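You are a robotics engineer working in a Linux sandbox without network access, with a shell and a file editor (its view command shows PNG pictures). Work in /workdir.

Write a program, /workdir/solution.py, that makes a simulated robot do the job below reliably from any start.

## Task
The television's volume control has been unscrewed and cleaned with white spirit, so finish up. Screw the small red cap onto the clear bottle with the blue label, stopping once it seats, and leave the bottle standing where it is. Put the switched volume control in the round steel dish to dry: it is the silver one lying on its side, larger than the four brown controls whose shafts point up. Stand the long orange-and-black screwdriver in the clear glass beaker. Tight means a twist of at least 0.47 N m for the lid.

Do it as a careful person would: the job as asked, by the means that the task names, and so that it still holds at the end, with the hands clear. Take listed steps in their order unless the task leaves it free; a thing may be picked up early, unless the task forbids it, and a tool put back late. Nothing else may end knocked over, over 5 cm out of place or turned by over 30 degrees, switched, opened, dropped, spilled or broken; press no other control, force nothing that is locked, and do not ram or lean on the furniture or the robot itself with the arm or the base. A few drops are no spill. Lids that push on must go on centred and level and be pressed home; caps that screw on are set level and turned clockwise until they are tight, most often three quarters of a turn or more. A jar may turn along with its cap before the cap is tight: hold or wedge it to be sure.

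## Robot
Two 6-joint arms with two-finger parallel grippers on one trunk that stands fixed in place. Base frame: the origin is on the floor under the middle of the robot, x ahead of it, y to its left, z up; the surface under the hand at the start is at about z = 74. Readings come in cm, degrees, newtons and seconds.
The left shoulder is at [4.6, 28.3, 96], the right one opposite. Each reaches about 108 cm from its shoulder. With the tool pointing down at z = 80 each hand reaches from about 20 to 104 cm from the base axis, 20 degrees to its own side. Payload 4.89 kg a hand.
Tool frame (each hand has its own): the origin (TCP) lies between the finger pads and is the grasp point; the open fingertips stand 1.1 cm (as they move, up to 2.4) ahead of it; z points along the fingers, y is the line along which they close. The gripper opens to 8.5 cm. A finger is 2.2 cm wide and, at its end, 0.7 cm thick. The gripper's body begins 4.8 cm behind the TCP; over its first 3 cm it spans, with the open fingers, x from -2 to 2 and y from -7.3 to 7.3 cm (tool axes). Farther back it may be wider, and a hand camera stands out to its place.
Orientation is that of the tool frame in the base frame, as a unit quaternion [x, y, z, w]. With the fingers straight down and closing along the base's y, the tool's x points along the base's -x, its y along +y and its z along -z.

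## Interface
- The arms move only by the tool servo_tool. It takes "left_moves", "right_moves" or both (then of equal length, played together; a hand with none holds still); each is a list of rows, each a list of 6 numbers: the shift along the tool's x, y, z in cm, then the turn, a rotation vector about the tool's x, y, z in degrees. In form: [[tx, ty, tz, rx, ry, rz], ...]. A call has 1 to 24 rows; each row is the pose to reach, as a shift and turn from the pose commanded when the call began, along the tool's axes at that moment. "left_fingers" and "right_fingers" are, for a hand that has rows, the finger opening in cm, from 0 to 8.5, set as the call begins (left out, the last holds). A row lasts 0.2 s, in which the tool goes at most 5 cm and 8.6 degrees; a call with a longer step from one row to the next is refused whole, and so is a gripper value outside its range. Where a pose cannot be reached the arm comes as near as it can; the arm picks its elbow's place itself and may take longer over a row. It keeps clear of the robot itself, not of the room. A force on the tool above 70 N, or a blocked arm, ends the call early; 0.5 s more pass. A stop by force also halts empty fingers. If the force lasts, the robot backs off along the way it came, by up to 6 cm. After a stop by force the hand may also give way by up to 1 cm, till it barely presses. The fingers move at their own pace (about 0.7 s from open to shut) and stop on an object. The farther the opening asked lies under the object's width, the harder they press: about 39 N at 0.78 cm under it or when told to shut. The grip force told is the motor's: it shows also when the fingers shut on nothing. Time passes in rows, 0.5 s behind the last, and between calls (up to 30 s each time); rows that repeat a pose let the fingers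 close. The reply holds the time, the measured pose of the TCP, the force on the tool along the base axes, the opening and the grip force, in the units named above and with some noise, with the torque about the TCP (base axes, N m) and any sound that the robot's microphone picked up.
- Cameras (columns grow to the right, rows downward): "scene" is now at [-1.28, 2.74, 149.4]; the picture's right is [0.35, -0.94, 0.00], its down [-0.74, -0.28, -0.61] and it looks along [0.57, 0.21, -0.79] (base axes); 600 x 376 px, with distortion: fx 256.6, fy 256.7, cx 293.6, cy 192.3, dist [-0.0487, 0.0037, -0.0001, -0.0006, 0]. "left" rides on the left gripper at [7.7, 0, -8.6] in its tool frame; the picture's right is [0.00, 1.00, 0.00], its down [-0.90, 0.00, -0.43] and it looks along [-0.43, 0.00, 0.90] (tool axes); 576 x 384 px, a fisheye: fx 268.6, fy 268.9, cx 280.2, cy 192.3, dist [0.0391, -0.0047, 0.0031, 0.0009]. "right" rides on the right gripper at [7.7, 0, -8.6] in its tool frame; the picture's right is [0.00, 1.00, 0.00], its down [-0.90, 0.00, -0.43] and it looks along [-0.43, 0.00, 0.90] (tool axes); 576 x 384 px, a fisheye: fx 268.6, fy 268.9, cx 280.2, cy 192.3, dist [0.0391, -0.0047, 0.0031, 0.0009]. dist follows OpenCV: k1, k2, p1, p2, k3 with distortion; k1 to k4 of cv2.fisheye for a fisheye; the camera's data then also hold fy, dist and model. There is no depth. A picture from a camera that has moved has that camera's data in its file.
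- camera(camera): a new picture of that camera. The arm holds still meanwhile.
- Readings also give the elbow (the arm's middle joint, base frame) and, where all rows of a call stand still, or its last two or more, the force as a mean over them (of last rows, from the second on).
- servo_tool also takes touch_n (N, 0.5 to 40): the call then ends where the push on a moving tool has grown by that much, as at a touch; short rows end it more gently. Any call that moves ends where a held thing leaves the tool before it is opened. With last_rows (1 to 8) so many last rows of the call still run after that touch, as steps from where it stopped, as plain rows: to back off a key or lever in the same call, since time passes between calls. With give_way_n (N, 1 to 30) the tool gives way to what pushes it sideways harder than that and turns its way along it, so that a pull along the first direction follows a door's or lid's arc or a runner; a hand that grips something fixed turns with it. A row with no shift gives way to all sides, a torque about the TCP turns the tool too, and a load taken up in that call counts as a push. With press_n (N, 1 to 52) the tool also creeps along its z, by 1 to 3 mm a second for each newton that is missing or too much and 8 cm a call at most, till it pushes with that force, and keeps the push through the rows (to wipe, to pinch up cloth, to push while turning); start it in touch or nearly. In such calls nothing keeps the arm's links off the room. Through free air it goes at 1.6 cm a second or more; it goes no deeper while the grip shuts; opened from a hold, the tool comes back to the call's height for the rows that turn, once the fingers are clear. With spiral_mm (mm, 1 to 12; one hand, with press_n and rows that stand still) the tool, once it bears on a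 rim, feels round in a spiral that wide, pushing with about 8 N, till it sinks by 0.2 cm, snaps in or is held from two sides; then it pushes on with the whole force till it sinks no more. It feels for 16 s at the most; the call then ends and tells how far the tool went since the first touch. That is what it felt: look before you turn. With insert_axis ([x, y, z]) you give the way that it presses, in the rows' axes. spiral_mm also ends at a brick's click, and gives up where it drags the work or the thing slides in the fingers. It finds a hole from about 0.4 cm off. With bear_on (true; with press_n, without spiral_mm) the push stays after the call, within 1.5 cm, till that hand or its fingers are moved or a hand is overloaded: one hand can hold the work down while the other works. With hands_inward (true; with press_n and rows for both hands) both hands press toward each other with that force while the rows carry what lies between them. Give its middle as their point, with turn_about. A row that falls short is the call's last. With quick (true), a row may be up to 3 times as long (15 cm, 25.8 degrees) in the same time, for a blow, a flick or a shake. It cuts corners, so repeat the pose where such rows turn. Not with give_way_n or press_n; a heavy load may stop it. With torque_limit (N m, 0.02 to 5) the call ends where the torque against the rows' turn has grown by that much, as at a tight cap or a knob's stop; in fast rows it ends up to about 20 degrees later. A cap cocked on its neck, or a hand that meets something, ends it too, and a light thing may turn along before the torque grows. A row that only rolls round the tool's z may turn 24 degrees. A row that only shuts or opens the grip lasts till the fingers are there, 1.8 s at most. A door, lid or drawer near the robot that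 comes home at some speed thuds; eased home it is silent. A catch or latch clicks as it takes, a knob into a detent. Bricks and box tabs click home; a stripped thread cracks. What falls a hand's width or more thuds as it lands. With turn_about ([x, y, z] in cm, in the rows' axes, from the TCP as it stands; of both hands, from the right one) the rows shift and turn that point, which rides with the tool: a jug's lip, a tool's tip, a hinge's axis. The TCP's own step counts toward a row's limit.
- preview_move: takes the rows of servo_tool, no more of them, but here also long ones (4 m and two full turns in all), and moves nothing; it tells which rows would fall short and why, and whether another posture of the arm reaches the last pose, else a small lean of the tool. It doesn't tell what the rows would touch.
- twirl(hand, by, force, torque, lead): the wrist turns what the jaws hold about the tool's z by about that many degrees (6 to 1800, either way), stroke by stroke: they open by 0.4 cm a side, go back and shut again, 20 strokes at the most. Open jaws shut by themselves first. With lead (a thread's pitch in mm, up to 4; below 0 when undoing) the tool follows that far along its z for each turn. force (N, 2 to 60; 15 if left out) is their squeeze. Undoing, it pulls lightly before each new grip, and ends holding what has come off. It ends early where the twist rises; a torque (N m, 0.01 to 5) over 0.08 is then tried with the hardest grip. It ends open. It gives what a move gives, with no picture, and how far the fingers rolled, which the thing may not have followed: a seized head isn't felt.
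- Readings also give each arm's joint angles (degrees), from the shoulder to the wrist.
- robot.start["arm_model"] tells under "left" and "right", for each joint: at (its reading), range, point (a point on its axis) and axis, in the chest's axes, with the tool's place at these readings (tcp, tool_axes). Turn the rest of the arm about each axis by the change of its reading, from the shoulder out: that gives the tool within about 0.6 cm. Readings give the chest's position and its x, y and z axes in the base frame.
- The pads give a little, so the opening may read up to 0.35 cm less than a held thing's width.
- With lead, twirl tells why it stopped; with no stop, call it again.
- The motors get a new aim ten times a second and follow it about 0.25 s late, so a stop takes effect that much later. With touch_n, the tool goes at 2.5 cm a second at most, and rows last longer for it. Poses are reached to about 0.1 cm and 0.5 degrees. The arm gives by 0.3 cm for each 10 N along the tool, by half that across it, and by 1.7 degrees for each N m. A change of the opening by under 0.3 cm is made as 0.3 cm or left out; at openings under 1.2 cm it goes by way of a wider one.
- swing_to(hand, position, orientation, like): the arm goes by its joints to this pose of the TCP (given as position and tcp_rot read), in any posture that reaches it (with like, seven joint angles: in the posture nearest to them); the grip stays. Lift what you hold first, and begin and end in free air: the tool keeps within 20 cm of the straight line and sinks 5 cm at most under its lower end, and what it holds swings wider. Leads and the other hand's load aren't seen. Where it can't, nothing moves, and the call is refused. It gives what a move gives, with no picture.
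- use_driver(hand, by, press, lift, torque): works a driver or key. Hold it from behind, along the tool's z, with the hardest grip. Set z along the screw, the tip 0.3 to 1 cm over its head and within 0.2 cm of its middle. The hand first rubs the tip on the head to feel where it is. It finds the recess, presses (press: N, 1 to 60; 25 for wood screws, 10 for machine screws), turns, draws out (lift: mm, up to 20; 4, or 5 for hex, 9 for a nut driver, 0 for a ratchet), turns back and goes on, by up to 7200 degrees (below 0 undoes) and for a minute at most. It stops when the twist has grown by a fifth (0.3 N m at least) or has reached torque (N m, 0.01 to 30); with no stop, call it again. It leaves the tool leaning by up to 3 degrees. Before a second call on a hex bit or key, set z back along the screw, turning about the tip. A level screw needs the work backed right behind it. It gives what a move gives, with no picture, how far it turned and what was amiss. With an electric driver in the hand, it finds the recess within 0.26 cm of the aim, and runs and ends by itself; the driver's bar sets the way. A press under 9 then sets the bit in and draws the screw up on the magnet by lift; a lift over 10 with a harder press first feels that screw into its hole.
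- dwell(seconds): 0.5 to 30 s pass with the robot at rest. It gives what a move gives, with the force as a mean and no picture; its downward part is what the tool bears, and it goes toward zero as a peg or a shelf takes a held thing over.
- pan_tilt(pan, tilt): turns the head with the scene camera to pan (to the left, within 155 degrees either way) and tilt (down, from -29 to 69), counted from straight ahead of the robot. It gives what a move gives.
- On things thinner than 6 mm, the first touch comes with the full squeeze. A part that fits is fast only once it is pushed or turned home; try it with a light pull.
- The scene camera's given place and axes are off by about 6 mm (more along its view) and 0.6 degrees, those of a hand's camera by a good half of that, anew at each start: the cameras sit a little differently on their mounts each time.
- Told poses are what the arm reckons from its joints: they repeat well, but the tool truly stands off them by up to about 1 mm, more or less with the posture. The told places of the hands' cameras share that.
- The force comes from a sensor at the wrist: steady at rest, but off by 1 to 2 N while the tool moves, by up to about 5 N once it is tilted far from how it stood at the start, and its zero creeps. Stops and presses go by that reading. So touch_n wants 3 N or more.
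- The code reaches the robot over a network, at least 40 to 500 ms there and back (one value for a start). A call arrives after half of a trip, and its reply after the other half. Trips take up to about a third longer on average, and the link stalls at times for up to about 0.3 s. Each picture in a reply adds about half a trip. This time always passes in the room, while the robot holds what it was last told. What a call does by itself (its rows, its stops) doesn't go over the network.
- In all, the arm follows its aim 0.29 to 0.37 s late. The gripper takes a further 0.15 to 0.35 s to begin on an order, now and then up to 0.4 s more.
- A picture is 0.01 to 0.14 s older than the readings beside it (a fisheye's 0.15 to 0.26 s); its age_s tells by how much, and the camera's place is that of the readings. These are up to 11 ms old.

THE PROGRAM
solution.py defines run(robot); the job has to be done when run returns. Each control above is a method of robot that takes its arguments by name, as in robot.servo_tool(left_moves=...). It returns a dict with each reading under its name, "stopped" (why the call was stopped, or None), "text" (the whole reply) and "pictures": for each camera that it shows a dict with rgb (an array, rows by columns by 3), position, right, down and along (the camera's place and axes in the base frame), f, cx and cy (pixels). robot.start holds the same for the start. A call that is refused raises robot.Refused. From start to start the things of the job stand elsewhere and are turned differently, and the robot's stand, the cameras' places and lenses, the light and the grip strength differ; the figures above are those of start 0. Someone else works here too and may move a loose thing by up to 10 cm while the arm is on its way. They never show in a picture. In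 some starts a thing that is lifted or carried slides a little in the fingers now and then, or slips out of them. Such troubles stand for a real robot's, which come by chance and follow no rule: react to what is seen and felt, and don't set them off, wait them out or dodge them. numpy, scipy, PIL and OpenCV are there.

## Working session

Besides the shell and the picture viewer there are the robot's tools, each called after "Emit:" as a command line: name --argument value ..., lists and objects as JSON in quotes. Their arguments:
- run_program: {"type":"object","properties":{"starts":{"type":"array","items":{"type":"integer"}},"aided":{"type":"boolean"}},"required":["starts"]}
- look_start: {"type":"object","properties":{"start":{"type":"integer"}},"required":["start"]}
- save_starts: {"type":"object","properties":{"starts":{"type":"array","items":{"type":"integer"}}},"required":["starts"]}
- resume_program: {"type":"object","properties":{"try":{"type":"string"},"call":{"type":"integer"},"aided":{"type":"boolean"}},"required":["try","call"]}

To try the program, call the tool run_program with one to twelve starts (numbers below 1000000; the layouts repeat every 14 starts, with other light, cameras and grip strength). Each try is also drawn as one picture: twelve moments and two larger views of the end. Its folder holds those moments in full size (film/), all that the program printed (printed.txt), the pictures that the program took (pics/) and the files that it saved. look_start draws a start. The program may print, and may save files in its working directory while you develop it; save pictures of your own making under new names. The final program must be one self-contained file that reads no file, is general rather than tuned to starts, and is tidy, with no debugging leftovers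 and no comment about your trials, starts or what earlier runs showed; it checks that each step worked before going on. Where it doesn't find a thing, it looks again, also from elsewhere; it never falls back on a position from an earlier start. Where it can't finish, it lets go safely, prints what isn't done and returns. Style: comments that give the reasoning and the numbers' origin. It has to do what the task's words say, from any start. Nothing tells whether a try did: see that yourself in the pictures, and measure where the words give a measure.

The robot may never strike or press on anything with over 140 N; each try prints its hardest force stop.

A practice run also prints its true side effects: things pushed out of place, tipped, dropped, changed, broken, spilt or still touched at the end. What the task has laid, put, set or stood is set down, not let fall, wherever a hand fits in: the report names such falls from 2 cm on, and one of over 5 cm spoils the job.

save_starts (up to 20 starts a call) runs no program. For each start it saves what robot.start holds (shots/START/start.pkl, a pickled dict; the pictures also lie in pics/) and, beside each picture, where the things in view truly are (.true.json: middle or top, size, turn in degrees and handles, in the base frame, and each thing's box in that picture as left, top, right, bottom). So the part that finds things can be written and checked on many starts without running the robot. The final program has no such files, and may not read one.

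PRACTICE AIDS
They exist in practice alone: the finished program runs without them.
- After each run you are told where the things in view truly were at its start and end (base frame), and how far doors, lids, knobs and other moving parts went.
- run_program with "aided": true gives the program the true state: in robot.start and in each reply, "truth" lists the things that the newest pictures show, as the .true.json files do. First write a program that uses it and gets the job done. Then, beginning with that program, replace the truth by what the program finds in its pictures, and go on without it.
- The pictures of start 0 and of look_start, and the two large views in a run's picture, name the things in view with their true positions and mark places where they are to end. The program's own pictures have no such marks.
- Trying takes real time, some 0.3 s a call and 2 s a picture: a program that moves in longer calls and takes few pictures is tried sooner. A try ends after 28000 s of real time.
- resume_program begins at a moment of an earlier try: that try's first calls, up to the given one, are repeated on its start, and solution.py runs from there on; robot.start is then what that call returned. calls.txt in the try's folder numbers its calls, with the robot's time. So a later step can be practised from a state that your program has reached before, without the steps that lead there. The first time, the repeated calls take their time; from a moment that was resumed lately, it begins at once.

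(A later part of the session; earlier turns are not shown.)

```bash
cd /workdir/dev; cat p_head.py p_arm.py
```

```text
from collections import namedtuple
from functools import cached_property
from itertools import product

import cv2
import numpy as np
from scipy import ndimage
from scipy.optimize import least_squares
from scipy.spatial.distance import cdist
from scipy.spatial.transform import Rotation

# Lengths are in cm, angles in degrees, places in the base frame.
TABLE = 74.0
UP = np.array([0.0, 0.0, 1.0])

CAP_RADIUS, CAP_HEIGHT = 1.72, 2.2
BOTTLE_RADIUS, BOTTLE_TOP = 3.8, TABLE + 24.3
DISH_RADIUS, DISH_TOP = 7.3, TABLE + 4.2
BEAKER_RADIUS, BEAKER_TOP = 3.45, TABLE + 9.3
RING_RADIUS, RING = 1.75, TABLE + 22.2
CAP_SEAT = TABLE + 22.5
DISH_FLOOR, BEAKER_FLOOR = TABLE + 1.4, TABLE + 0.3
HOVER = 10.5
STROKE, TIGHT = 70, 0.62
SLACK = 2.2
SURVEY = {"right": [(54, -28, 104, 0, -22), (68, -44, 108, 0, 0), (68, -12, 108, 0, 0), (90, -22, 108, 5, 10)],
          "left": [(56, 16, 104, 0, -22), (63, 29, 108, 0, 0), (80, 4, 108, -10, 0), (94, 20, 106, -10, 15)]}
DRIVER_TIP, DRIVER_SLOPE = 15.9, 4.3


class Trouble(Exception):
    """A step did not work out; the text says what was seen or felt."""


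def unit(v):
    v = np.asarray(v, float)
    return v / np.maximum(np.linalg.norm(v, axis=-1, keepdims=True), 1e-9)


def level(heading):
    """The level unit vector with this heading."""
    a = np.radians(heading)
    return np.stack([np.cos(a), np.sin(a), np.zeros_like(a)], -1)


def bearing(v):
    return np.degrees(np.arctan2(v[..., 1], v[..., 0]))


def wrap(angle):
    return (angle + 180.0) % 360.0 - 180.0


def at_height(place, z):
    return np.array([place[0], place[1], z])


def apart(a, b):
    """Level distance between two places."""
    return float(np.hypot(a[0] - b[0], a[1] - b[1]))



# ---------------------------------------------------------------- the things
# A thing's state is [x, y, z, yaw, pitch]: its middle and the direction of its own x axis.
# Its shape is a list of convex parts, each a cloud of points; sizes are from close pictures.

def lathe(profile, y=0.0):
    """A part that is round about the x axis, from its (x, radius) pairs."""
    return np.array([(x, y + r * c, r * s) for x, r in profile for c, s, _ in level(np.arange(0, 360, 12))])


# The cap's x runs from its mouth to its top.
CAP = [lathe([(-1.1, CAP_RADIUS), (0.85, CAP_RADIUS), (1.1, 1.5)])]
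# The control's x runs along its shaft: two cans, bush and shaft, and beside them switch box and lug board.
CONTROL = [lathe([(-0.15, 1.2), (1.2, 1.2)], 0.6), lathe([(-1.55, 1.0), (-0.15, 1.0)], 0.6),
           lathe([(1.2, 0.42), (2.0, 0.42)], 0.6), lathe([(2.0, 0.32), (3.85, 0.32)], 0.6),
           np.array(list(product((-2.0, -0.1), (-0.95, -0.05), (-1.15, 0.75)))),
           np.array(list(product((0.85, 1.15), (-1.05, 0.25), (-0.9, 0.9))))]
# The lugs are too thin to show in an outline, but the fingers meet them.
LUGS = np.array([(-1.0, -1.8, 0), (1.0, -1.8, 0)])
# It lies on its flat side; after a fall it may lie upside down, on its back or on its round side.
# For each: its pitch, the height of its middle, how it is tipped besides (a rotation vector in its
# own frame), and the change of pitch that sets it right (from the round side: onto its back).
Rest = namedtuple("Rest", "pitch height tipped turn")
RESTS = [Rest(0, 1.2, (0, 0, 0), 0), Rest(174, 1.1, (-16, 0, 0), -174),
         Rest(90, 1.95, (0, 0, 13), -90), Rest(0, 1.8, (-90, 0, 0), 90)]
# The screwdriver's x runs from the middle of its handle to its tip.
SCREWDRIVER = [lathe([(-4.6, 0.5), (-4.35, 1.1), (-3.8, 1.5), (-3, 1.63), (0, 1.6), (1.5, 1.52),
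                      (2.5, 1.38), (3.4, 1.15)]),
               lathe([(3.4, 1.13), (4.9, 1.3), (5.4, 1.13), (5.8, 0.55)]),
               lathe([(5.8, 0.3), (15.2, 0.3), (DRIVER_TIP, 0.12)])]
SHAPES = {"cap": CAP, "control": CONTROL + [LUGS], "screwdriver": SCREWDRIVER}
# Balls [x, y, z, radius] that cover the things that get carried.
BALLS = {"cap": np.array([(0, 0, 0, 1.9)]), "control": np.array([(-0.3, 0, 0, 2.1), (2.8, 0.6, 0, 1.1)]),
         "screwdriver": np.array([(x, 0, 0, 1.7) for x in np.arange(-3, 4.6, 1.5)]
                                 + [(x, 0, 0, 0.6) for x in np.arange(6.5, DRIVER_TIP)])}


def placed(points, state):
    """Points of a thing's own frame in the base frame."""
    pitch, side = np.radians(state[4]), level(state[3] + 90)
    along = level(state[3]) * np.cos(pitch) + UP * np.sin(pitch)
    return state[:3] + np.asarray(points, float) @ np.array([along, side, np.cross(along, side)])


def extent(name, state, direction):
    """How far a thing reaches from its middle against and along a direction."""
    reach = (placed(np.vstack(SHAPES[name]), state) - state[:3]) @ direction
    return np.array([reach.min(), reach.max()])


def resting(name, place, yaw, pitch):
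    """The state of a thing that rests on this place."""
    state = np.array([*place[:3], yaw, pitch], float)
    return raised(state, -extent(name, state, UP)[0])


# ---------------------------------------------------------------- the arms
# A pose is [x, y, z, heading, lean]. The fingers always close along a level
# line; they point down at lean 0 and swing up toward the heading as it grows.

def pose_at(place, heading, lean):
    return np.array([*place, heading, lean], float)


def tool_axes(pose):
    """The tool's x, y and z as columns, for one pose or an array of them."""
    pose = np.asarray(pose, float)
    ahead, side = level(pose[..., 3]), level(pose[..., 3] + 90)
    lean = np.radians(pose[..., 4])[..., None]
    z = ahead * np.sin(lean) - UP * np.cos(lean)
    return np.stack([np.cross(side, z), side, z], -1)


def shifted(pose, by):
    return pose + np.array([*by, 0.0, 0.0])


def raised(pose, by):
    return shifted(pose, by * UP)


def backed(pose, distance):
    """The pose drawn back along its fingers."""
    return shifted(pose, -distance * tool_axes(pose)[:, 2])


def swung(pose, about, angle):
    """The pose turned anticlockwise about the upright line through a place."""
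    arm = Rotation.from_rotvec(angle * UP, degrees=True).apply(pose[:3] - about[:3])
    return pose_at(about[:3] + arm, pose[3] + angle, pose[4])


def between(waypoints, step, turn=7.0):
    """The waypoints joined by straight rows, without the first pose."""
    rows = []
    for a, b in zip(waypoints[:-1], waypoints[1:]):
        d = b - a
        n = int(np.ceil(max(np.linalg.norm(d[:3]) / step, np.hypot(*d[3:]) / turn, 1)))
        rows += [a + d * (i + 1) / n for i in range(n)]
    return np.array(rows)


def fingertip(gap):
    """How far the tips stand ahead of the TCP: 1.1 cm open, 2.4 cm shut."""
    return np.interp(gap, [0, 2, 3.5, 5, 6.5, 7.5, 8.5], [2.4, 2.4, 2.3, 2.1, 1.8, 1.5, 1.1])


def hand_balls(gap):
    """Balls [x, y, z, radius] in the tool frame that cover the hand and its camera."""
    tip, y = fingertip(gap), gap / 2
    balls = [(0, 0, -7, 2.6), (0, 0, -12, 4.2), (0, 0, -16, 4.2), (0, 0, -20, 4.2),
             (0, 0, -24, 4.6), (0, 0, -27.5, 4.4), (8.2, 0, -9.6, 2.1), (5.3, 0, -11, 1.6),
             (-4.6, 0, -9.9, 2.4)]
    for s in (1, -1):
        balls += [(x, s * (y + 0.4), tip - z, 0.55) for x in (-0.65, 0.65) for z in (0.5, 1.7, 2.9)]
        balls += [(0, s * (y + 1.4), tip - 4.8, 1.7), (0, s * (4.4 + 0.15 * gap), tip - 8.7, 2.0),
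                  (0, s * 3.0, -7.5, 2.2)]
    return np.array(balls, float)


class Held:
    """A thing in the fingers: its state at one pose of the hand, from which the others follow."""

    def __init__(self, name, state, pose):
        self.name, self.state, self.pose, self.source = name, state, pose, pose

    @property
    def aligned(self):
        """1 if the thing's x points along the hand's heading, -1 if against it."""
        return np.cos(np.radians(self.state[3] - self.pose[3]))

    def local(self, points):
        """Points of the thing's own frame in the tool frame."""
        return (placed(points, self.state) - self.pose[:3]) @ tool_axes(self.pose)

    @property
    def balls(self):
        return np.column_stack([self.local(BALLS[self.name][:, :3]), BALLS[self.name][:, 3]])

    def state_at(self, pose):
        heading, lean = (pose - self.pose)[3:]
        middle = pose[:3] + tool_axes(pose) @ self.local([0, 0, 0])
        return np.array([*middle, self.state[3] + heading, self.state[4] + self.aligned * lean])

    def pose_for(self, x, place, heading, pitch):
        """The hand's pose that gives the thing this pitch and puts the point x of its axis at that place."""
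        pose = pose_at(place[:3], heading, self.pose[4] + np.sign(self.aligned) * (pitch - self.state[4]))
        return shifted(pose, -tool_axes(pose) @ self.local([x, 0, 0]))


class Arm:
    """One arm: where it is, what it can reach, and its moves."""

    def __init__(self, job, side):
        self.job, self.side = job, side
        self.held = self.mount = self.way_out = None
        start = job.robot.start
        model = start["arm_model"][side]
        chest = np.array(start["chest axes"])
        self.base, _, _, elbow, wrist, on_link, _ = model["point"] @ chest + start["chest position"]
        across, along = model["axis"][1] @ chest, model["tool_axes"][2] @ chest
        tcp = model["tcp"] @ chest + start["chest position"]
        self.hand = (tcp - on_link) @ along
        centre = tcp - self.hand * along

        def flat(v):
            return np.linalg.norm(v - across * (v @ across))

        self.upper, self.fore = flat(elbow - self.base), flat(wrist - elbow)
        self.link, self.offset = flat(centre - wrist), (centre - self.base) @ across
        self.home = pose_at((45, np.sign(self.base[1]) * 32, TABLE + 38), 0, 0)

    @property
    def other(self):
        return self.job.left if self is self.job.right else self.job.right

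    def read(self, name):
        return np.array(self.job.reading[f"{self.side}_{name}"], float)

    @property
    def gap(self):
        return float(self.read("finger_gap"))

    @property
    def load(self):
        return self.held.balls if self.held else np.zeros((0, 4))

    @property
    def frame(self):
        return self.read("position"), Rotation.from_quat(self.read("tcp_rot")).as_matrix()

    @property
    def pose(self):
        place, axes = self.frame
        heading = bearing(axes[:, 1]) - 90
        lean = np.degrees(np.arctan2(axes[:, 2] @ level(heading), -axes[2, 2]))
        return self.unwound(pose_at(place, heading, lean))

    def facing(self, place):
        """The heading of the arm's plane when its wrist is over this place."""
        d = np.asarray(place)[..., :2] - self.base[:2]
        reach = np.maximum(np.linalg.norm(d, axis=-1), 20)
        return bearing(d) - np.degrees(np.arcsin(self.offset / reach))

    def unwound(self, pose):
        """The same pose with the heading that the last joint reaches without a full turn."""
        middle = self.facing(pose[:3] - self.hand * tool_axes(pose)[:, 2])
        return pose_at(pose[:3], middle + wrap(pose[3] - middle), pose[4])

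    def solve(self, poses, gap, load):
        """Closed-form posture (elbow up) for each pose: whether it is comfortably
        within reach, and balls that cover load, hand, wrist and forearm."""
        poses = np.atleast_2d(poses)
        axes = tool_axes(poses)
        x, z = axes[..., 0], axes[..., 2]
        centre = poses[:, :3] - self.hand * z
        plane = self.facing(centre)
        ahead, across = level(plane), level(plane + 90)
        link = unit(np.cross(z, across))
        wrist = centre - self.link * link - self.offset * across
        out, up = ((wrist - self.base) * ahead).sum(1), wrist[:, 2] - self.base[2]
        span = np.hypot(out, up)
        cos_bend = (span ** 2 - self.upper ** 2 - self.fore ** 2) / (2 * self.upper * self.fore)
        bend = np.arccos(np.clip(cos_bend, -1, 1))
        rise = np.arctan2(up, out) + np.arctan2(self.fore * np.sin(bend),
                                                self.upper + self.fore * np.cos(bend))
        elbow = self.base + self.upper * (ahead * np.cos(rise)[:, None] + UP * np.sin(rise)[:, None])
        roll = np.degrees(np.arccos(np.clip(-(x * link).sum(1), -1, 1)))
        # Stay off the stretched and the folded elbow, the wrist's singularity
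        # and the last joint's stop at 175 degrees.
        good = ((bend > np.radians(12)) & (bend < np.radians(150)) & (roll < 168)
                & (np.abs((z * across).sum(1)) < 0.9))
        local = np.vstack([hand_balls(gap), load])
        links = ([(centre - t * self.link * link, 4.6) for t in (0.5, 1.0, 1.15)]
                 + [(wrist + t * self.offset * across, 4.8) for t in (0.5, 0.0, -0.2)]
                 + [(wrist + t * (elbow - wrist), 5.0) for t in np.linspace(0.15, 1, 6)])
        places = np.concatenate([poses[:, None, :3] + np.einsum("nij,kj->nki", axes, local[:, :3]),
                                 np.stack([place for place, _ in links], 1)], 1)
        return good, places, np.append(local[:, 3], [radius for _, radius in links])

    def send(self, rows, fingers=None, **options):
        """One servo call; the rows are relative to the tool."""
        if fingers is not None:
            options[f"{self.side}_fingers"] = float(np.clip(fingers, 0, 8.5))
        options[f"{self.side}_moves"] = np.round(rows, 3).tolist()
        self.job.reading = self.job.robot.servo_tool(**options)
        return self.job.reading["stopped"]

    def follow(self, poses, **options):
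        """Goes through the poses. Tells whether a touch or twist that was asked for ended
        the move; any other stop, and a thing lost from the fingers, is a trouble."""
        for first in range(0, len(poses), 24):
            part = np.array(poses[first:first + 24])
            place, axes = self.frame
            turns = Rotation.from_matrix(axes.T @ tool_axes(part)).as_rotvec(degrees=True)
            stopped = self.send(np.hstack([(part[:, :3] - place) @ axes, turns]), **options)
            if self.held and self.gap < 1.5:
                raise Trouble(f"the {self.held.name} slipped out of the fingers")
            if stopped and "asked" in stopped:
                return True
            if stopped:
                raise Trouble(f"the {self.side} arm stopped: {stopped}")
            if np.linalg.norm(self.frame[0] - part[-1, :3]) > 2:
                raise Trouble(f"the {self.side} arm fell short of its goal")
        return False

    def line(self, goal, step=1.5, **options):
        return self.follow(between([self.pose, self.unwound(goal)], step), **options)

    def align(self, goal):
        """A straight move, corrected till the hand is within half a millimetre."""
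        for _ in range(3):
            self.line(goal)
            if np.linalg.norm(self.pose[:3] - goal[:3]) < 0.05:
                break

    def enter(self, goal, step=1.0, touch_n=6):
        """Goes in among the things, feeling its way, and notes the way back. Tells whether it touched."""
        self.way_out = self.pose if self.way_out is None else self.way_out
        return self.line(goal, step, touch_n=touch_n)

    def leave(self):
        if self.way_out is not None:
            goal, self.way_out = self.way_out, None
            self.line(goal)

    def fingers(self, gap):
        self.send(np.zeros((4, 6)), fingers=gap)

    def picture(self):
        # A picture is up to 0.26 s older than its readings, so the hand rests first.
        self.job.reading = self.job.robot.dwell(seconds=0.5)
        picture = self.job.robot.camera(camera=self.side)["pictures"][self.side]
        return View(picture, self.frame, self.gap, np.zeros(6) if self.mount is None else self.mount)
```

```bash
cd /workdir/dev; cat p_plan.py; sed -n 1,330p p_job.py
```

```text
# ---------------------------------------------------------------- keeping clear

def posts_of(name, state):
    """Upright cylinders [x, y, radius, top] that cover one of the job's things."""
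    x, y = state[:2]
    if name == "bottle":
        return [(x, y, BOTTLE_RADIUS, TABLE + 17), (x, y, 2.9, TABLE + 20), (x, y, 1.9, BOTTLE_TOP + 0.6)]
    if name == "dish":
        return [(*(state[:2] + DISH_RADIUS * level(a)[:2]), 0.7, DISH_TOP) for a in range(0, 360, 12)]
    if name == "beaker":
        return [(x, y, BEAKER_RADIUS + 0.5, BEAKER_TOP + 0.2)]
    return [(x, y, radius, z + 0.8 * radius)
            for (x, y, z), radius in zip(placed(BALLS[name][:, :3], state), BALLS[name][:, 3])]


def covered(points, places, margin):
    """Which points lie within the margin of where these things stand."""
    inside = np.zeros(points.shape[:-1], bool)
    for name, state in places.items():
        for x, y, radius, _ in [(*state[:2], DISH_RADIUS + 1, 0)] if name == "dish" else posts_of(name, state):
            inside |= np.linalg.norm(points[..., :2] - (x, y), axis=-1) < radius + margin
    return inside


class Bench:
    """The bench's edges, the walls beside it and the heights of the clutter on it."""

    def __init__(self, views):
        self.sheet = sheet = Sheet((85, -5), (50, 70), 0.5)
        # The edges are where the light top meets the dark floor.
        light, = sheet.means(views, TABLE, "light")
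        xs, ys = sheet.xy[:, 0, 0], sheet.xy[0, :, 1]
        rise = ndimage.gaussian_filter1d(light[:, np.abs(ys) < 30].mean(1), 1.5, order=1)
        self.front = xs[np.argmax(rise * (xs < 70))]
        rise = ndimage.gaussian_filter1d(np.median(light[np.abs(xs - self.front - 15) < 14], axis=0), 1.5, order=1)
        self.left = ys[(rise < -0.06) & (ys > 20)].max(initial=35)
        # A spot is empty at some height if any picture shows bare bench through it.
        levels = np.arange(0, 14.1, 0.5)
        empty = np.array([sheet.most(views, TABLE + z, "bare") > 0.5 for z in levels])
        self.height = np.where(empty.any(0), levels[empty.argmax(0)], levels[-1]) * self.holds(sheet.xy, 1.5)
        self.free = None

    def holds(self, points, margin=0.0):
        return (points[..., 0] > self.front + margin) & (points[..., 1] < self.left - margin)

    def leave_out(self, places):
        """Takes the job's things out of the clutter: they may be moved, and are tracked one by one."""
        taken = (self.height > 0) & ~covered(self.sheet.xy, places, 1.0)
        # Small parts lie flat: nothing is taken to be higher than it is wide.
        width = ndimage.maximum_filter(ndimage.distance_transform_edt(taken), 5)
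        self.height = np.minimum(self.height, width) * taken
        self.free = ndimage.distance_transform_edt(np.arange(0, 22, 0.5) >= self.height[..., None], 0.5)

    def distance(self, points):
        """From each point to the nearest clutter or wall."""
        index = np.moveaxis((points - (*self.sheet.low, TABLE)) / 0.5, -1, 0)
        x, y, z = np.moveaxis(points, -1, 0)
        clutter = ndimage.map_coordinates(self.free, index, order=1, mode="nearest") + np.maximum(z - TABLE - 22, 0)
        # The bench stands in a niche: the wall on its left begins 21 cm behind
        # its front edge, 6 cm beside it, and the back wall is 77 cm behind that edge.
        side = np.hypot(np.maximum(self.front + 21 - x, 0), np.maximum(self.left + 6 - y, 0))
        return np.minimum(clutter, np.minimum(side, self.front + 77 - x))


class Room:
    """What one arm has to keep clear of: bench, clutter, the things (but those `without`)
    and the other arm, as it stands or at each of `other_poses`."""

    def __init__(self, arm, without=(), gap=None, load=None, other_poses=None):
        job, other = arm.job, arm.other
        self.arm, self.bench = arm, job.bench
        self.gap, self.load = arm.gap if gap is None else gap, arm.load if load is None else load
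        self.posts = np.reshape([post for name, state in job.places.items() if name not in without
                                 for post in posts_of(name, state)], (-1, 4))
        _, balls, radii = other.solve(other.pose if other_poses is None else other_poses, other.gap, other.load)
        self.other, self.other_radii = balls.reshape(-1, 3), np.tile(radii, len(balls))

    def clearance(self, poses):
        """The least free distance at each pose; minus infinity if it is out of reach."""
        good, balls, radii = self.arm.solve(poses, self.gap, self.load)
        free = np.full(len(good), -np.inf)
        if not good.any():
            return free
        balls = balls[good]
        # The fingers, the smallest balls, come down to the bench on purpose.
        off = np.where(radii > 0.55, balls[..., 2] - TABLE, np.inf)
        if len(self.posts):
            out = np.linalg.norm(balls[..., None, :2] - self.posts[:, :2], axis=-1) - self.posts[:, 2]
            over = balls[..., None, 2] - self.posts[:, 3]
            away = np.hypot(np.maximum(out, 0), np.maximum(over, 0)) + np.minimum(np.maximum(out, over), 0)
            off = np.minimum(off, away.min(2))
        if self.bench:
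            off = np.minimum(off, self.bench.distance(balls))
        away = cdist(balls.reshape(-1, 3), self.other) - self.other_radii
        free[good] = (np.minimum(off, away.min(1).reshape(off.shape)) - radii).min(1)
        return free

    def along(self, waypoints):
        """The least clearance on straight lines through the waypoints."""
        waypoints = [self.arm.unwound(pose) for pose in waypoints]
        return self.clearance(np.vstack([waypoints[:1], between(waypoints, 1.5, 5.0)])).min()

    def route(self, start, goal):
        """A short way with plenty of room, by at most two raised waypoints; None if there is none."""
        def around(pose):
            inward = unit(at_height(self.arm.base - pose[:3], 0))
            options = [shifted(pose, up * UP + back * inward) for up in (0, 7, 14, 22, 30)
                       for back in (0, 10, 22) if pose[2] + up < max(TABLE + 42, pose[2] + 8)]
            return [self.arm.unwound(p) for p in options]

        def cost(a, b):
            rows = between([a, b], 2.5, 6.0)
            free = self.clearance(rows)
            if free.min() < floor:
                return np.inf
            # Close shaves cost extra, since a loose thing may have been shifted meanwhile,
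            # and so does carrying a thing where it would fall to the floor.
            extra = 0.4 * np.mean(np.maximum(7 - free, 0) ** 2)
            if self.arm.held:
                extra += 10 * np.mean(~self.bench.holds(rows, 8))
            return (np.linalg.norm(b[:3] - a[:3]) + 0.1 * np.hypot(*(b - a)[3:])) * (1 + extra)

        here, there = self.clearance(np.array([start, goal]))
        floor = min(1.5, there - 0.2, here - 0.2 if here > -np.inf else 0.0)
        if there < -0.6:
            return None
        firsts = [(cost(start, a), a) for a in around(start) + [self.arm.home]]
        lasts = [(cost(b, goal), b) for b in around(goal)]
        best, way = np.inf, None
        for ends, a, b in sorted(((ca + cb, a, b) for ca, a in firsts for cb, b in lasts),
                                 key=lambda option: option[0]):
            if ends + np.linalg.norm(b[:3] - a[:3]) < best:
                total = ends + cost(a, b)
                if total < best:
                    best, way = total, [start, a, b, goal]
        return way


def choose(options, clearance, what):
    """The best of the (drawback, plan) options: the one with the most clearance, counted
    up to 2.5 cm, less its drawback. The balls and the clutter map are a little oversize."""
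    best, chosen = -np.inf, None
    for drawback, plan in sorted(options, key=lambda option: option[0]):
        if 2.5 - drawback <= best:
            break
        free = clearance(plan)
        if free > -0.3 and min(free, 2.5) + 3 * min(free - 0.5, 0) - drawback > best:
            best, chosen = min(free, 2.5) + 3 * min(free - 0.5, 0) - drawback, plan
    LOG.append((what, round(float(best), 2)))
    if chosen is None:
        raise Trouble(f"there is no room to {what}")
    return chosen


# ---------------------------------------------------------------- the job

def width(name, state, heading):
    """How far apart the pads of a hand with this heading stop on a thing."""
    return np.ptp(extent(name, state, level(heading + 90)))


def on_cap(foot, heading, lean):
    """The pose that grips an upright cap with the fingertips just short of its lower edge."""
    return pose_at(foot[:3] + 2.75 * UP - 0.3 * level(heading), heading, lean)


class Job:
    def __init__(self, robot):
        self.robot, self.reading = robot, robot.start
        self.left, self.right = Arm(self, "left"), Arm(self, "right")
        self.bench, self.places, self.done = None, {}, set()
        self.surveys, self.in_doubt = 0, True
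        # How the control rests, and whether it has been handled since that was seen.
        self.rest, self.handled = RESTS[0], False

    # ------------------------------------------------ moving and looking

    def travel(self, arm, goal, **options):
        way = Room(arm).route(arm.pose, arm.unwound(goal))
        if way is None:
            raise Trouble(f"the {arm.side} arm has no clear way")
        arm.follow(between(way, *((2.5, 5.0) if arm.held else (4.5, 7.4))), **options)
        arm.way_out = None

    def park(self, arm):
        if np.abs(arm.pose - arm.home).max() > 2:
            self.travel(arm, arm.home)

    @property
    def rests(self):
        return RESTS if self.handled else [self.rest]

    def last_seen(self, name):
        if name not in self.places:
            raise Trouble(f"the {name} has not been seen")
        return self.places[name]

    def floor(self, place):
        """The spot of the bench or the dish under this place."""
        in_dish = "dish" in self.places and apart(place, self.places["dish"]) < DISH_RADIUS
        return at_height(place, DISH_FLOOR if in_dish else TABLE)

    def find(self, name, views, sheet):
        """Looks for a thing in these pictures, and notes its state if it is there."""
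        sheet.allowed = self.bench.holds(sheet.xy, -2)
        if name == "control":
            others = {other: state for other, state in self.places.items() if other != name}
            sheet.allowed &= ~covered(sheet.xy, others, 0.5) & (self.bench.sheet.pick(self.bench.height, sheet.xy) < 1)
            state = find_control(views, sheet, self.rests, others.get("dish"))
        else:
            state = FINDERS[name](views, sheet)
        if state is not None:
            self.places[name] = state
        return state

    def spot(self, name, view):
        """Looks as far from a thing's last place as somebody may have moved it."""
        return self.find(name, [view], Sheet(self.places[name], 18, 0.1))

    def survey(self):
        """Both hands photograph the whole bench from above; each new survey from other places."""
        if not self.in_doubt:
            return
        views, sideways = [], (0, -1, 1)[self.surveys % 3]
        for arm in (self.right, self.left):
            self.park(arm.other)
            taken = []
            for pose in SURVEY[arm.side] + np.array([-3 * abs(sideways), 6 * sideways, 0, 20 * sideways, 0]):
                if Room(arm, gap=8.5).clearance(pose)[0] > 1:
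                    self.travel(arm, pose, fingers=8.5)
                    taken.append(arm.picture())
            if arm.mount is None:
                arm.mount, _ = calibrate(taken)
            views += [View(view.picture, view.frame, view.gap, arm.mount) for view in taken]
        self.surveys += 1
        self.handled |= self.rest is not RESTS[0]
        self.bench = self.bench or Bench(views)
        sheet = Sheet((82, -8), (44, 62), 0.2)
        for name in FINDERS:
            if name not in self.done:
                self.find(name, views, sheet)
        self.bench.leave_out(self.places)
        if "control" not in self.done and (self.surveys == 1 or self.find("control", views, sheet) is None):
            self.single_out_control(views, sheet)
        self.park(self.left)
        self.in_doubt = False

    def single_out_control(self, views, sheet):
        """Takes a close look at the likeliest lumps. From then on all others count as clutter."""
        sheet.allowed = self.bench.holds(sheet.xy) & ~covered(sheet.xy, self.places, 0.5)
        seen = []
        for _, state in rank_controls(views, sheet, self.rests)[:3]:
            for pose in self.viewpoints(self.left, state, 23, (0, 15, 30, 45))[:1]:
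                self.travel(self.left, pose)
                near = Sheet(state, 14, 0.1)
                near.allowed = ~covered(near.xy, self.places, 0.5)
                ranked = rank_controls([self.left.picture()], near, self.rests)
                seen += [(worth, close, state) for worth, close in ranked]
            if any(worth > 1.5 * CONTROL_WORTH for worth, _, _ in seen):
                break
        worth, close, state = max(seen, key=lambda one: one[0], default=(0, None, None))
        if worth > CONTROL_WORTH:
            self.places["control"] = close
            self.bench.leave_out({"control": state})
            self.bench.leave_out(self.places)

    def viewpoints(self, arm, target, distance, tilts, headings=None, without=(), other_poses=None):
        """Poses with a free line of sight to the target, the best first, their cameras well apart.
        The target is put 15 degrees off the middle of the picture, away from the fingers."""
        camera, sight = np.array([7.7, 0, -8.6]), np.array([-np.sin(np.radians(10)), 0, np.cos(np.radians(10))])
        line = np.array([(*(camera + t * sight), 1.0) for t in np.arange(6, distance - 7, 3)])
        if headings is None:
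            headings = arm.facing(target) + np.array(sorted(range(-150, 151, 25), key=abs))
        options = list(product(enumerate(headings), enumerate(tilts)))
        poses = np.array([pose_at(target[:3], heading, tilt - 10) for (_, heading), (_, tilt) in options])
        poses[:, :3] -= tool_axes(poses) @ (camera + distance * sight)
        free = Room(arm, without, 8.5, line, other_poses).clearance(poses)
        worth = np.minimum(free, 5) - np.array([0.1 * i + 0.4 * j for (i, _), (j, _) in options])
        chosen, cameras = [], poses[:, :3] + tool_axes(poses) @ camera
        for i in np.argsort(-worth):
            if free[i] > 1 and all(np.linalg.norm(cameras[i] - cameras[j]) > 12 for j in chosen):
                chosen.append(i)
        return list(poses[chosen])

    def locate(self, name, arm):
        """Looks for a thing near its last place, from up to three sides."""
        state = self.last_seen(name)
        target = at_height(state, min(state[2], TABLE + 17))
        tilts = (35, 50) if name == "bottle" else (10, 25, 40, 55)
        for pose in self.viewpoints(arm, target, 30, tilts, without=[name])[:3]:
            self.travel(arm, pose, fingers=8.5)
            if self.spot(name, arm.picture()) is not None:
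                return
        raise Trouble(f"the {name} is not where it was")

    # ------------------------------------------------ picking up and setting down

    def pinch(self, name, state, heading, lean):
        """The pose whose pads shut evenly on a low thing, about 1 cm behind their
        tips, and with their lowest corners 0.25 cm above what it lies on."""
        a, side, tip = np.radians(lean), level(heading + 90), fingertip(width(name, state, heading))
        middle = self.floor(state) + extent(name, state, side).mean() * side
        up = 0.25 + tip * np.cos(a) + 1.1 * abs(np.sin(a))
        return pose_at(middle + up * UP - (tip - 1.05) * np.sin(a) * level(heading), heading, lean)

    def pinches(self, name, state, turns):
        """Grips for either hand, with their drawbacks. `turns` gives the
        headings that will do, counted from the thing's yaw, and a drawback for each."""
        for arm, turn, lean in product((self.left, self.right), turns, range(-30, 51, 10)):
            grip = arm.unwound(self.pinch(name, state, state[3] + turn, lean))
            far_side = state[1] * arm.base[1] < 0
            yield turns[turn] + 0.02 * abs(lean) + 0.002 * abs(grip[3]) + 0.3 * far_side, (arm, grip)

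    def grip_room(self, name, arm, grip):
        """The clearance on the way down to a grip, once the other arm is parked."""
        gap = width(name, self.places[name], grip[3]) + SLACK
        return Room(arm, [name], gap, other_poses=arm.other.home).along([grip, raised(grip, HOVER)])

    def pick_up(self, name, plan):
        """plan() gives arm and grip. The hand looks from above the grip, and
        goes down only when the thing is still where the plan has it."""
        for _ in range(5):
            arm, grip = plan()
            planned = self.places[name]
            self.park(arm.other)
            self.travel(arm, raised(grip, HOVER), fingers=width(name, planned, grip[3]) + SLACK)
            view = arm.picture()
            if "beaker" in self.places and apart(self.places["beaker"], grip) < 25:
                self.spot("beaker", view)
            state = self.spot(name, view)
            if state is None:
                self.locate(name, arm)
                continue
            turn = wrap(state[3] - planned[3])
            if name == "cap":
                # On end it has no yaw, and on its side it is gripped alike whichever way its mouth points.
                turn = 0 if state[4] else wrap(2 * turn) / 2
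            grip = shifted(swung(grip, planned, turn), state[:3] - planned[:3])
            if (apart(state, planned) > 2 or abs(turn) > 20 or state[4] != planned[4]
                    or self.grip_room(name, arm, grip) < -0.4):
                continue
            arm.line(raised(grip, HOVER))
            if not arm.enter(grip) or arm.pose[2] < grip[2] + 0.4:
                self.grasp(arm, name)
            arm.leave()
            if arm.held:
                return arm
        raise Trouble(f"the {name} could not be gripped")

    def grasp(self, arm, name):
        """Shuts the fingers, and opens them again unless they stop at the thing's width."""
        expected = width(name, self.places[name], arm.pose[3])
        self.handled |= name == "control"
        arm.fingers(0)
        # Across its shaft the control measures from 2.4 cm on, by the way it rests.
        least = 2.1 if name == "control" and expected < 5 else expected - 0.45
        if least < arm.gap < expected + 0.45:
            arm.held = Held(name, self.places.pop(name), arm.pose)
        else:
            arm.fingers(expected + SLACK)

    def lower(self, arm, pose):
        """Lowers the load toward a pose till it touches; gives the height above that pose."""
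        if not arm.enter(raised(pose, 1.2), touch_n=5):
            arm.enter(raised(pose, -2), 0.25, 3)
        return arm.pose[2] - pose[2]

    def release(self, arm):
        """Opens the fingers just clear of the load; gives the state in which it is left."""
        held, arm.held = arm.held, None
        self.places[held.name] = held.state_at(arm.pose)
        arm.fingers(arm.gap + 1.7)
        return self.places[held.name]

    def free_spot(self, arm):
        """A bare place near the middle of the bench, and a heading at which the hand can rock to and fro over it."""
        middle = (self.bench.front + 20, 0)
        grid = Sheet(middle, (15, 36), 3).at(TABLE).reshape(-1, 3)
        bare = self.bench.holds(grid, 10) & (self.bench.distance(grid) > 5) & ~covered(grid, self.places, 6)
        options = [(0.02 * apart(place, middle) + 0.005 * abs(turn), (place, arm.facing(place) + turn))
                   for place in grid[bare] for turn in range(-90, 91, 30)]
        room = Room(arm, gap=arm.gap + SLACK, load=np.zeros((0, 4)))
        rocking = ((HOVER + 3, 45), (3, 45), (3, -45), (HOVER + 3, -45))
        return choose(options, lambda spot: room.along([pose_at(spot[0] + up * UP, spot[1], lean) for up, lean in rocking]),
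                      f"set the {arm.held.name} down")

    def set_right(self, arm, turn):
        """Sets the load down on a free spot, and there changes its pitch by that turn. The hand
        can lean 45 degrees either way over the bench, so it takes a new grip for each quarter turn."""
        name, (place, heading) = arm.held.name, self.free_spot(arm)
        # Held end to end it cannot be turned, but on the free spot there is room for a better grip.
        quarters = round(abs(turn) / 90) if abs(arm.held.aligned) > 0.7 else 0
        lean = -45 * np.sign(turn * arm.held.aligned)
        for quarter, pitch in enumerate(arm.held.state[4] + np.linspace(0, turn, quarters + 1)):
            rest = resting(name, place, 0, pitch)
            if quarter:
                # After the turn the pads' reach along the bench has become their reach
                # downward: it has to be such that the thing lands before the fingertips.
                grip = self.pinch(name, self.places[name], heading, lean)
                grip[:2] = (self.places[name][:3] - np.sign(lean) * (grip[2] - rest[2]) * level(heading))[:2]
                arm.follow(between([arm.pose, raised(arm.pose, 0.6), arm.unwound(raised(grip, 0.6))], 0.5))
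                arm.line(grip)
                self.grasp(arm, name)
                if not arm.held:
                    break
                arm.line(raised(arm.pose, 2.5))
            down = arm.unwound(arm.held.pose_for(0, rest, heading, pitch))
            if not quarter:
                self.travel(arm, raised(down, HOVER))
            arm.line(raised(down, 2.5))
            self.lower(arm, down)
            left = self.release(arm)
            self.places[name] = resting(name, self.floor(left), left[3], pitch)
            arm.way_out = raised(arm.pose, HOVER)
        arm.leave()

    def refit(self, arm, views, shape, spread, image):
        """Measures anew how the load sits in the fingers, since it may have slid."""
        guess = arm.held.state_at(arm.pose)
        fits = []
        for along, pitch in product((0, -0.8, 0.8), (0, -10, 10)):
            fits.append(fit_shape(views, shape, [*placed([along, 0, 0], guess), guess[3], guess[4] + pitch],
                                  spread, image))
            if fits[0][1] > 0.9:
                break
        state, share = max(fits, key=lambda fit: fit[1])
        LOG.append(("refit", [round(f[1], 2) for f in fits]))
        if share < 0.3:
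            raise Trouble(f"the {arm.held.name} does not sit in the fingers as it should")
        arm.held.state, arm.held.pose = state, arm.pose

    def let_go(self):
        """Puts back what the hands still hold, and takes them out of the way."""
        for arm in (self.right, self.left):
            if arm.gap < 1.5:
                arm.held = None
            elif not arm.held and arm.way_out is not None:
                arm.fingers(arm.gap + 1.7)
            arm.leave()
        for arm in sorted((self.right, self.left), key=lambda arm: arm.held is not None):
            if arm.held:
                self.travel(arm, raised(arm.held.source, HOVER))
                self.lower(arm, arm.held.source)
                self.release(arm)
                arm.leave()
            self.park(arm)

    # ------------------------------------------------ the cap

    def cap_bottle(self):
        lean = self.stroke_lean()
        for _ in range(4):
            arm = self.pick_up("cap", lambda: self.plan_cap_grip(lean))
            cap = arm.held.state
            if cap[4]:
                cap[3] = arm.held.pose[3]
            if arm is self.right and cap[4] == 90 and abs(arm.held.pose[4] - lean) < 2:
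                self.hold_bottle()
                self.set_cap()
                return self.tighten(lean)
            self.set_right(arm, 90 - cap[4])
        raise Trouble("the cap does not stay upright")

    def stroke(self, lean):
        """The grips at the start and at the end of one clockwise stroke on the seated cap."""
        foot = at_height(self.last_seen("bottle"), CAP_SEAT + 0.15)
        return [on_cap(foot, self.right.facing(foot) + side * STROKE / 2, lean) for side in (1, -1)]

    def stroke_lean(self):
        """The bottle's top is too far and too high for fingers that point straight down."""
        room = Room(self.right, ["bottle"], 2 * CAP_RADIUS + SLACK)

        def clearance(lean):
            first, last = self.stroke(lean)
            return room.along([raised(first, 6), first, last, raised(last, 6)])

        return choose([(0.02 * lean, lean) for lean in range(25, 56, 5)], clearance, "turn the cap")

    def plan_cap_grip(self, lean):
        """The grip for screwing it on; failing that, any grip with which to set it right."""
        state = self.last_seen("cap")
        turns = dict.fromkeys(range(0, 360, 15), 3) if state[4] else {0: 0, 180: 0, 90: 2, 270: 2}
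```

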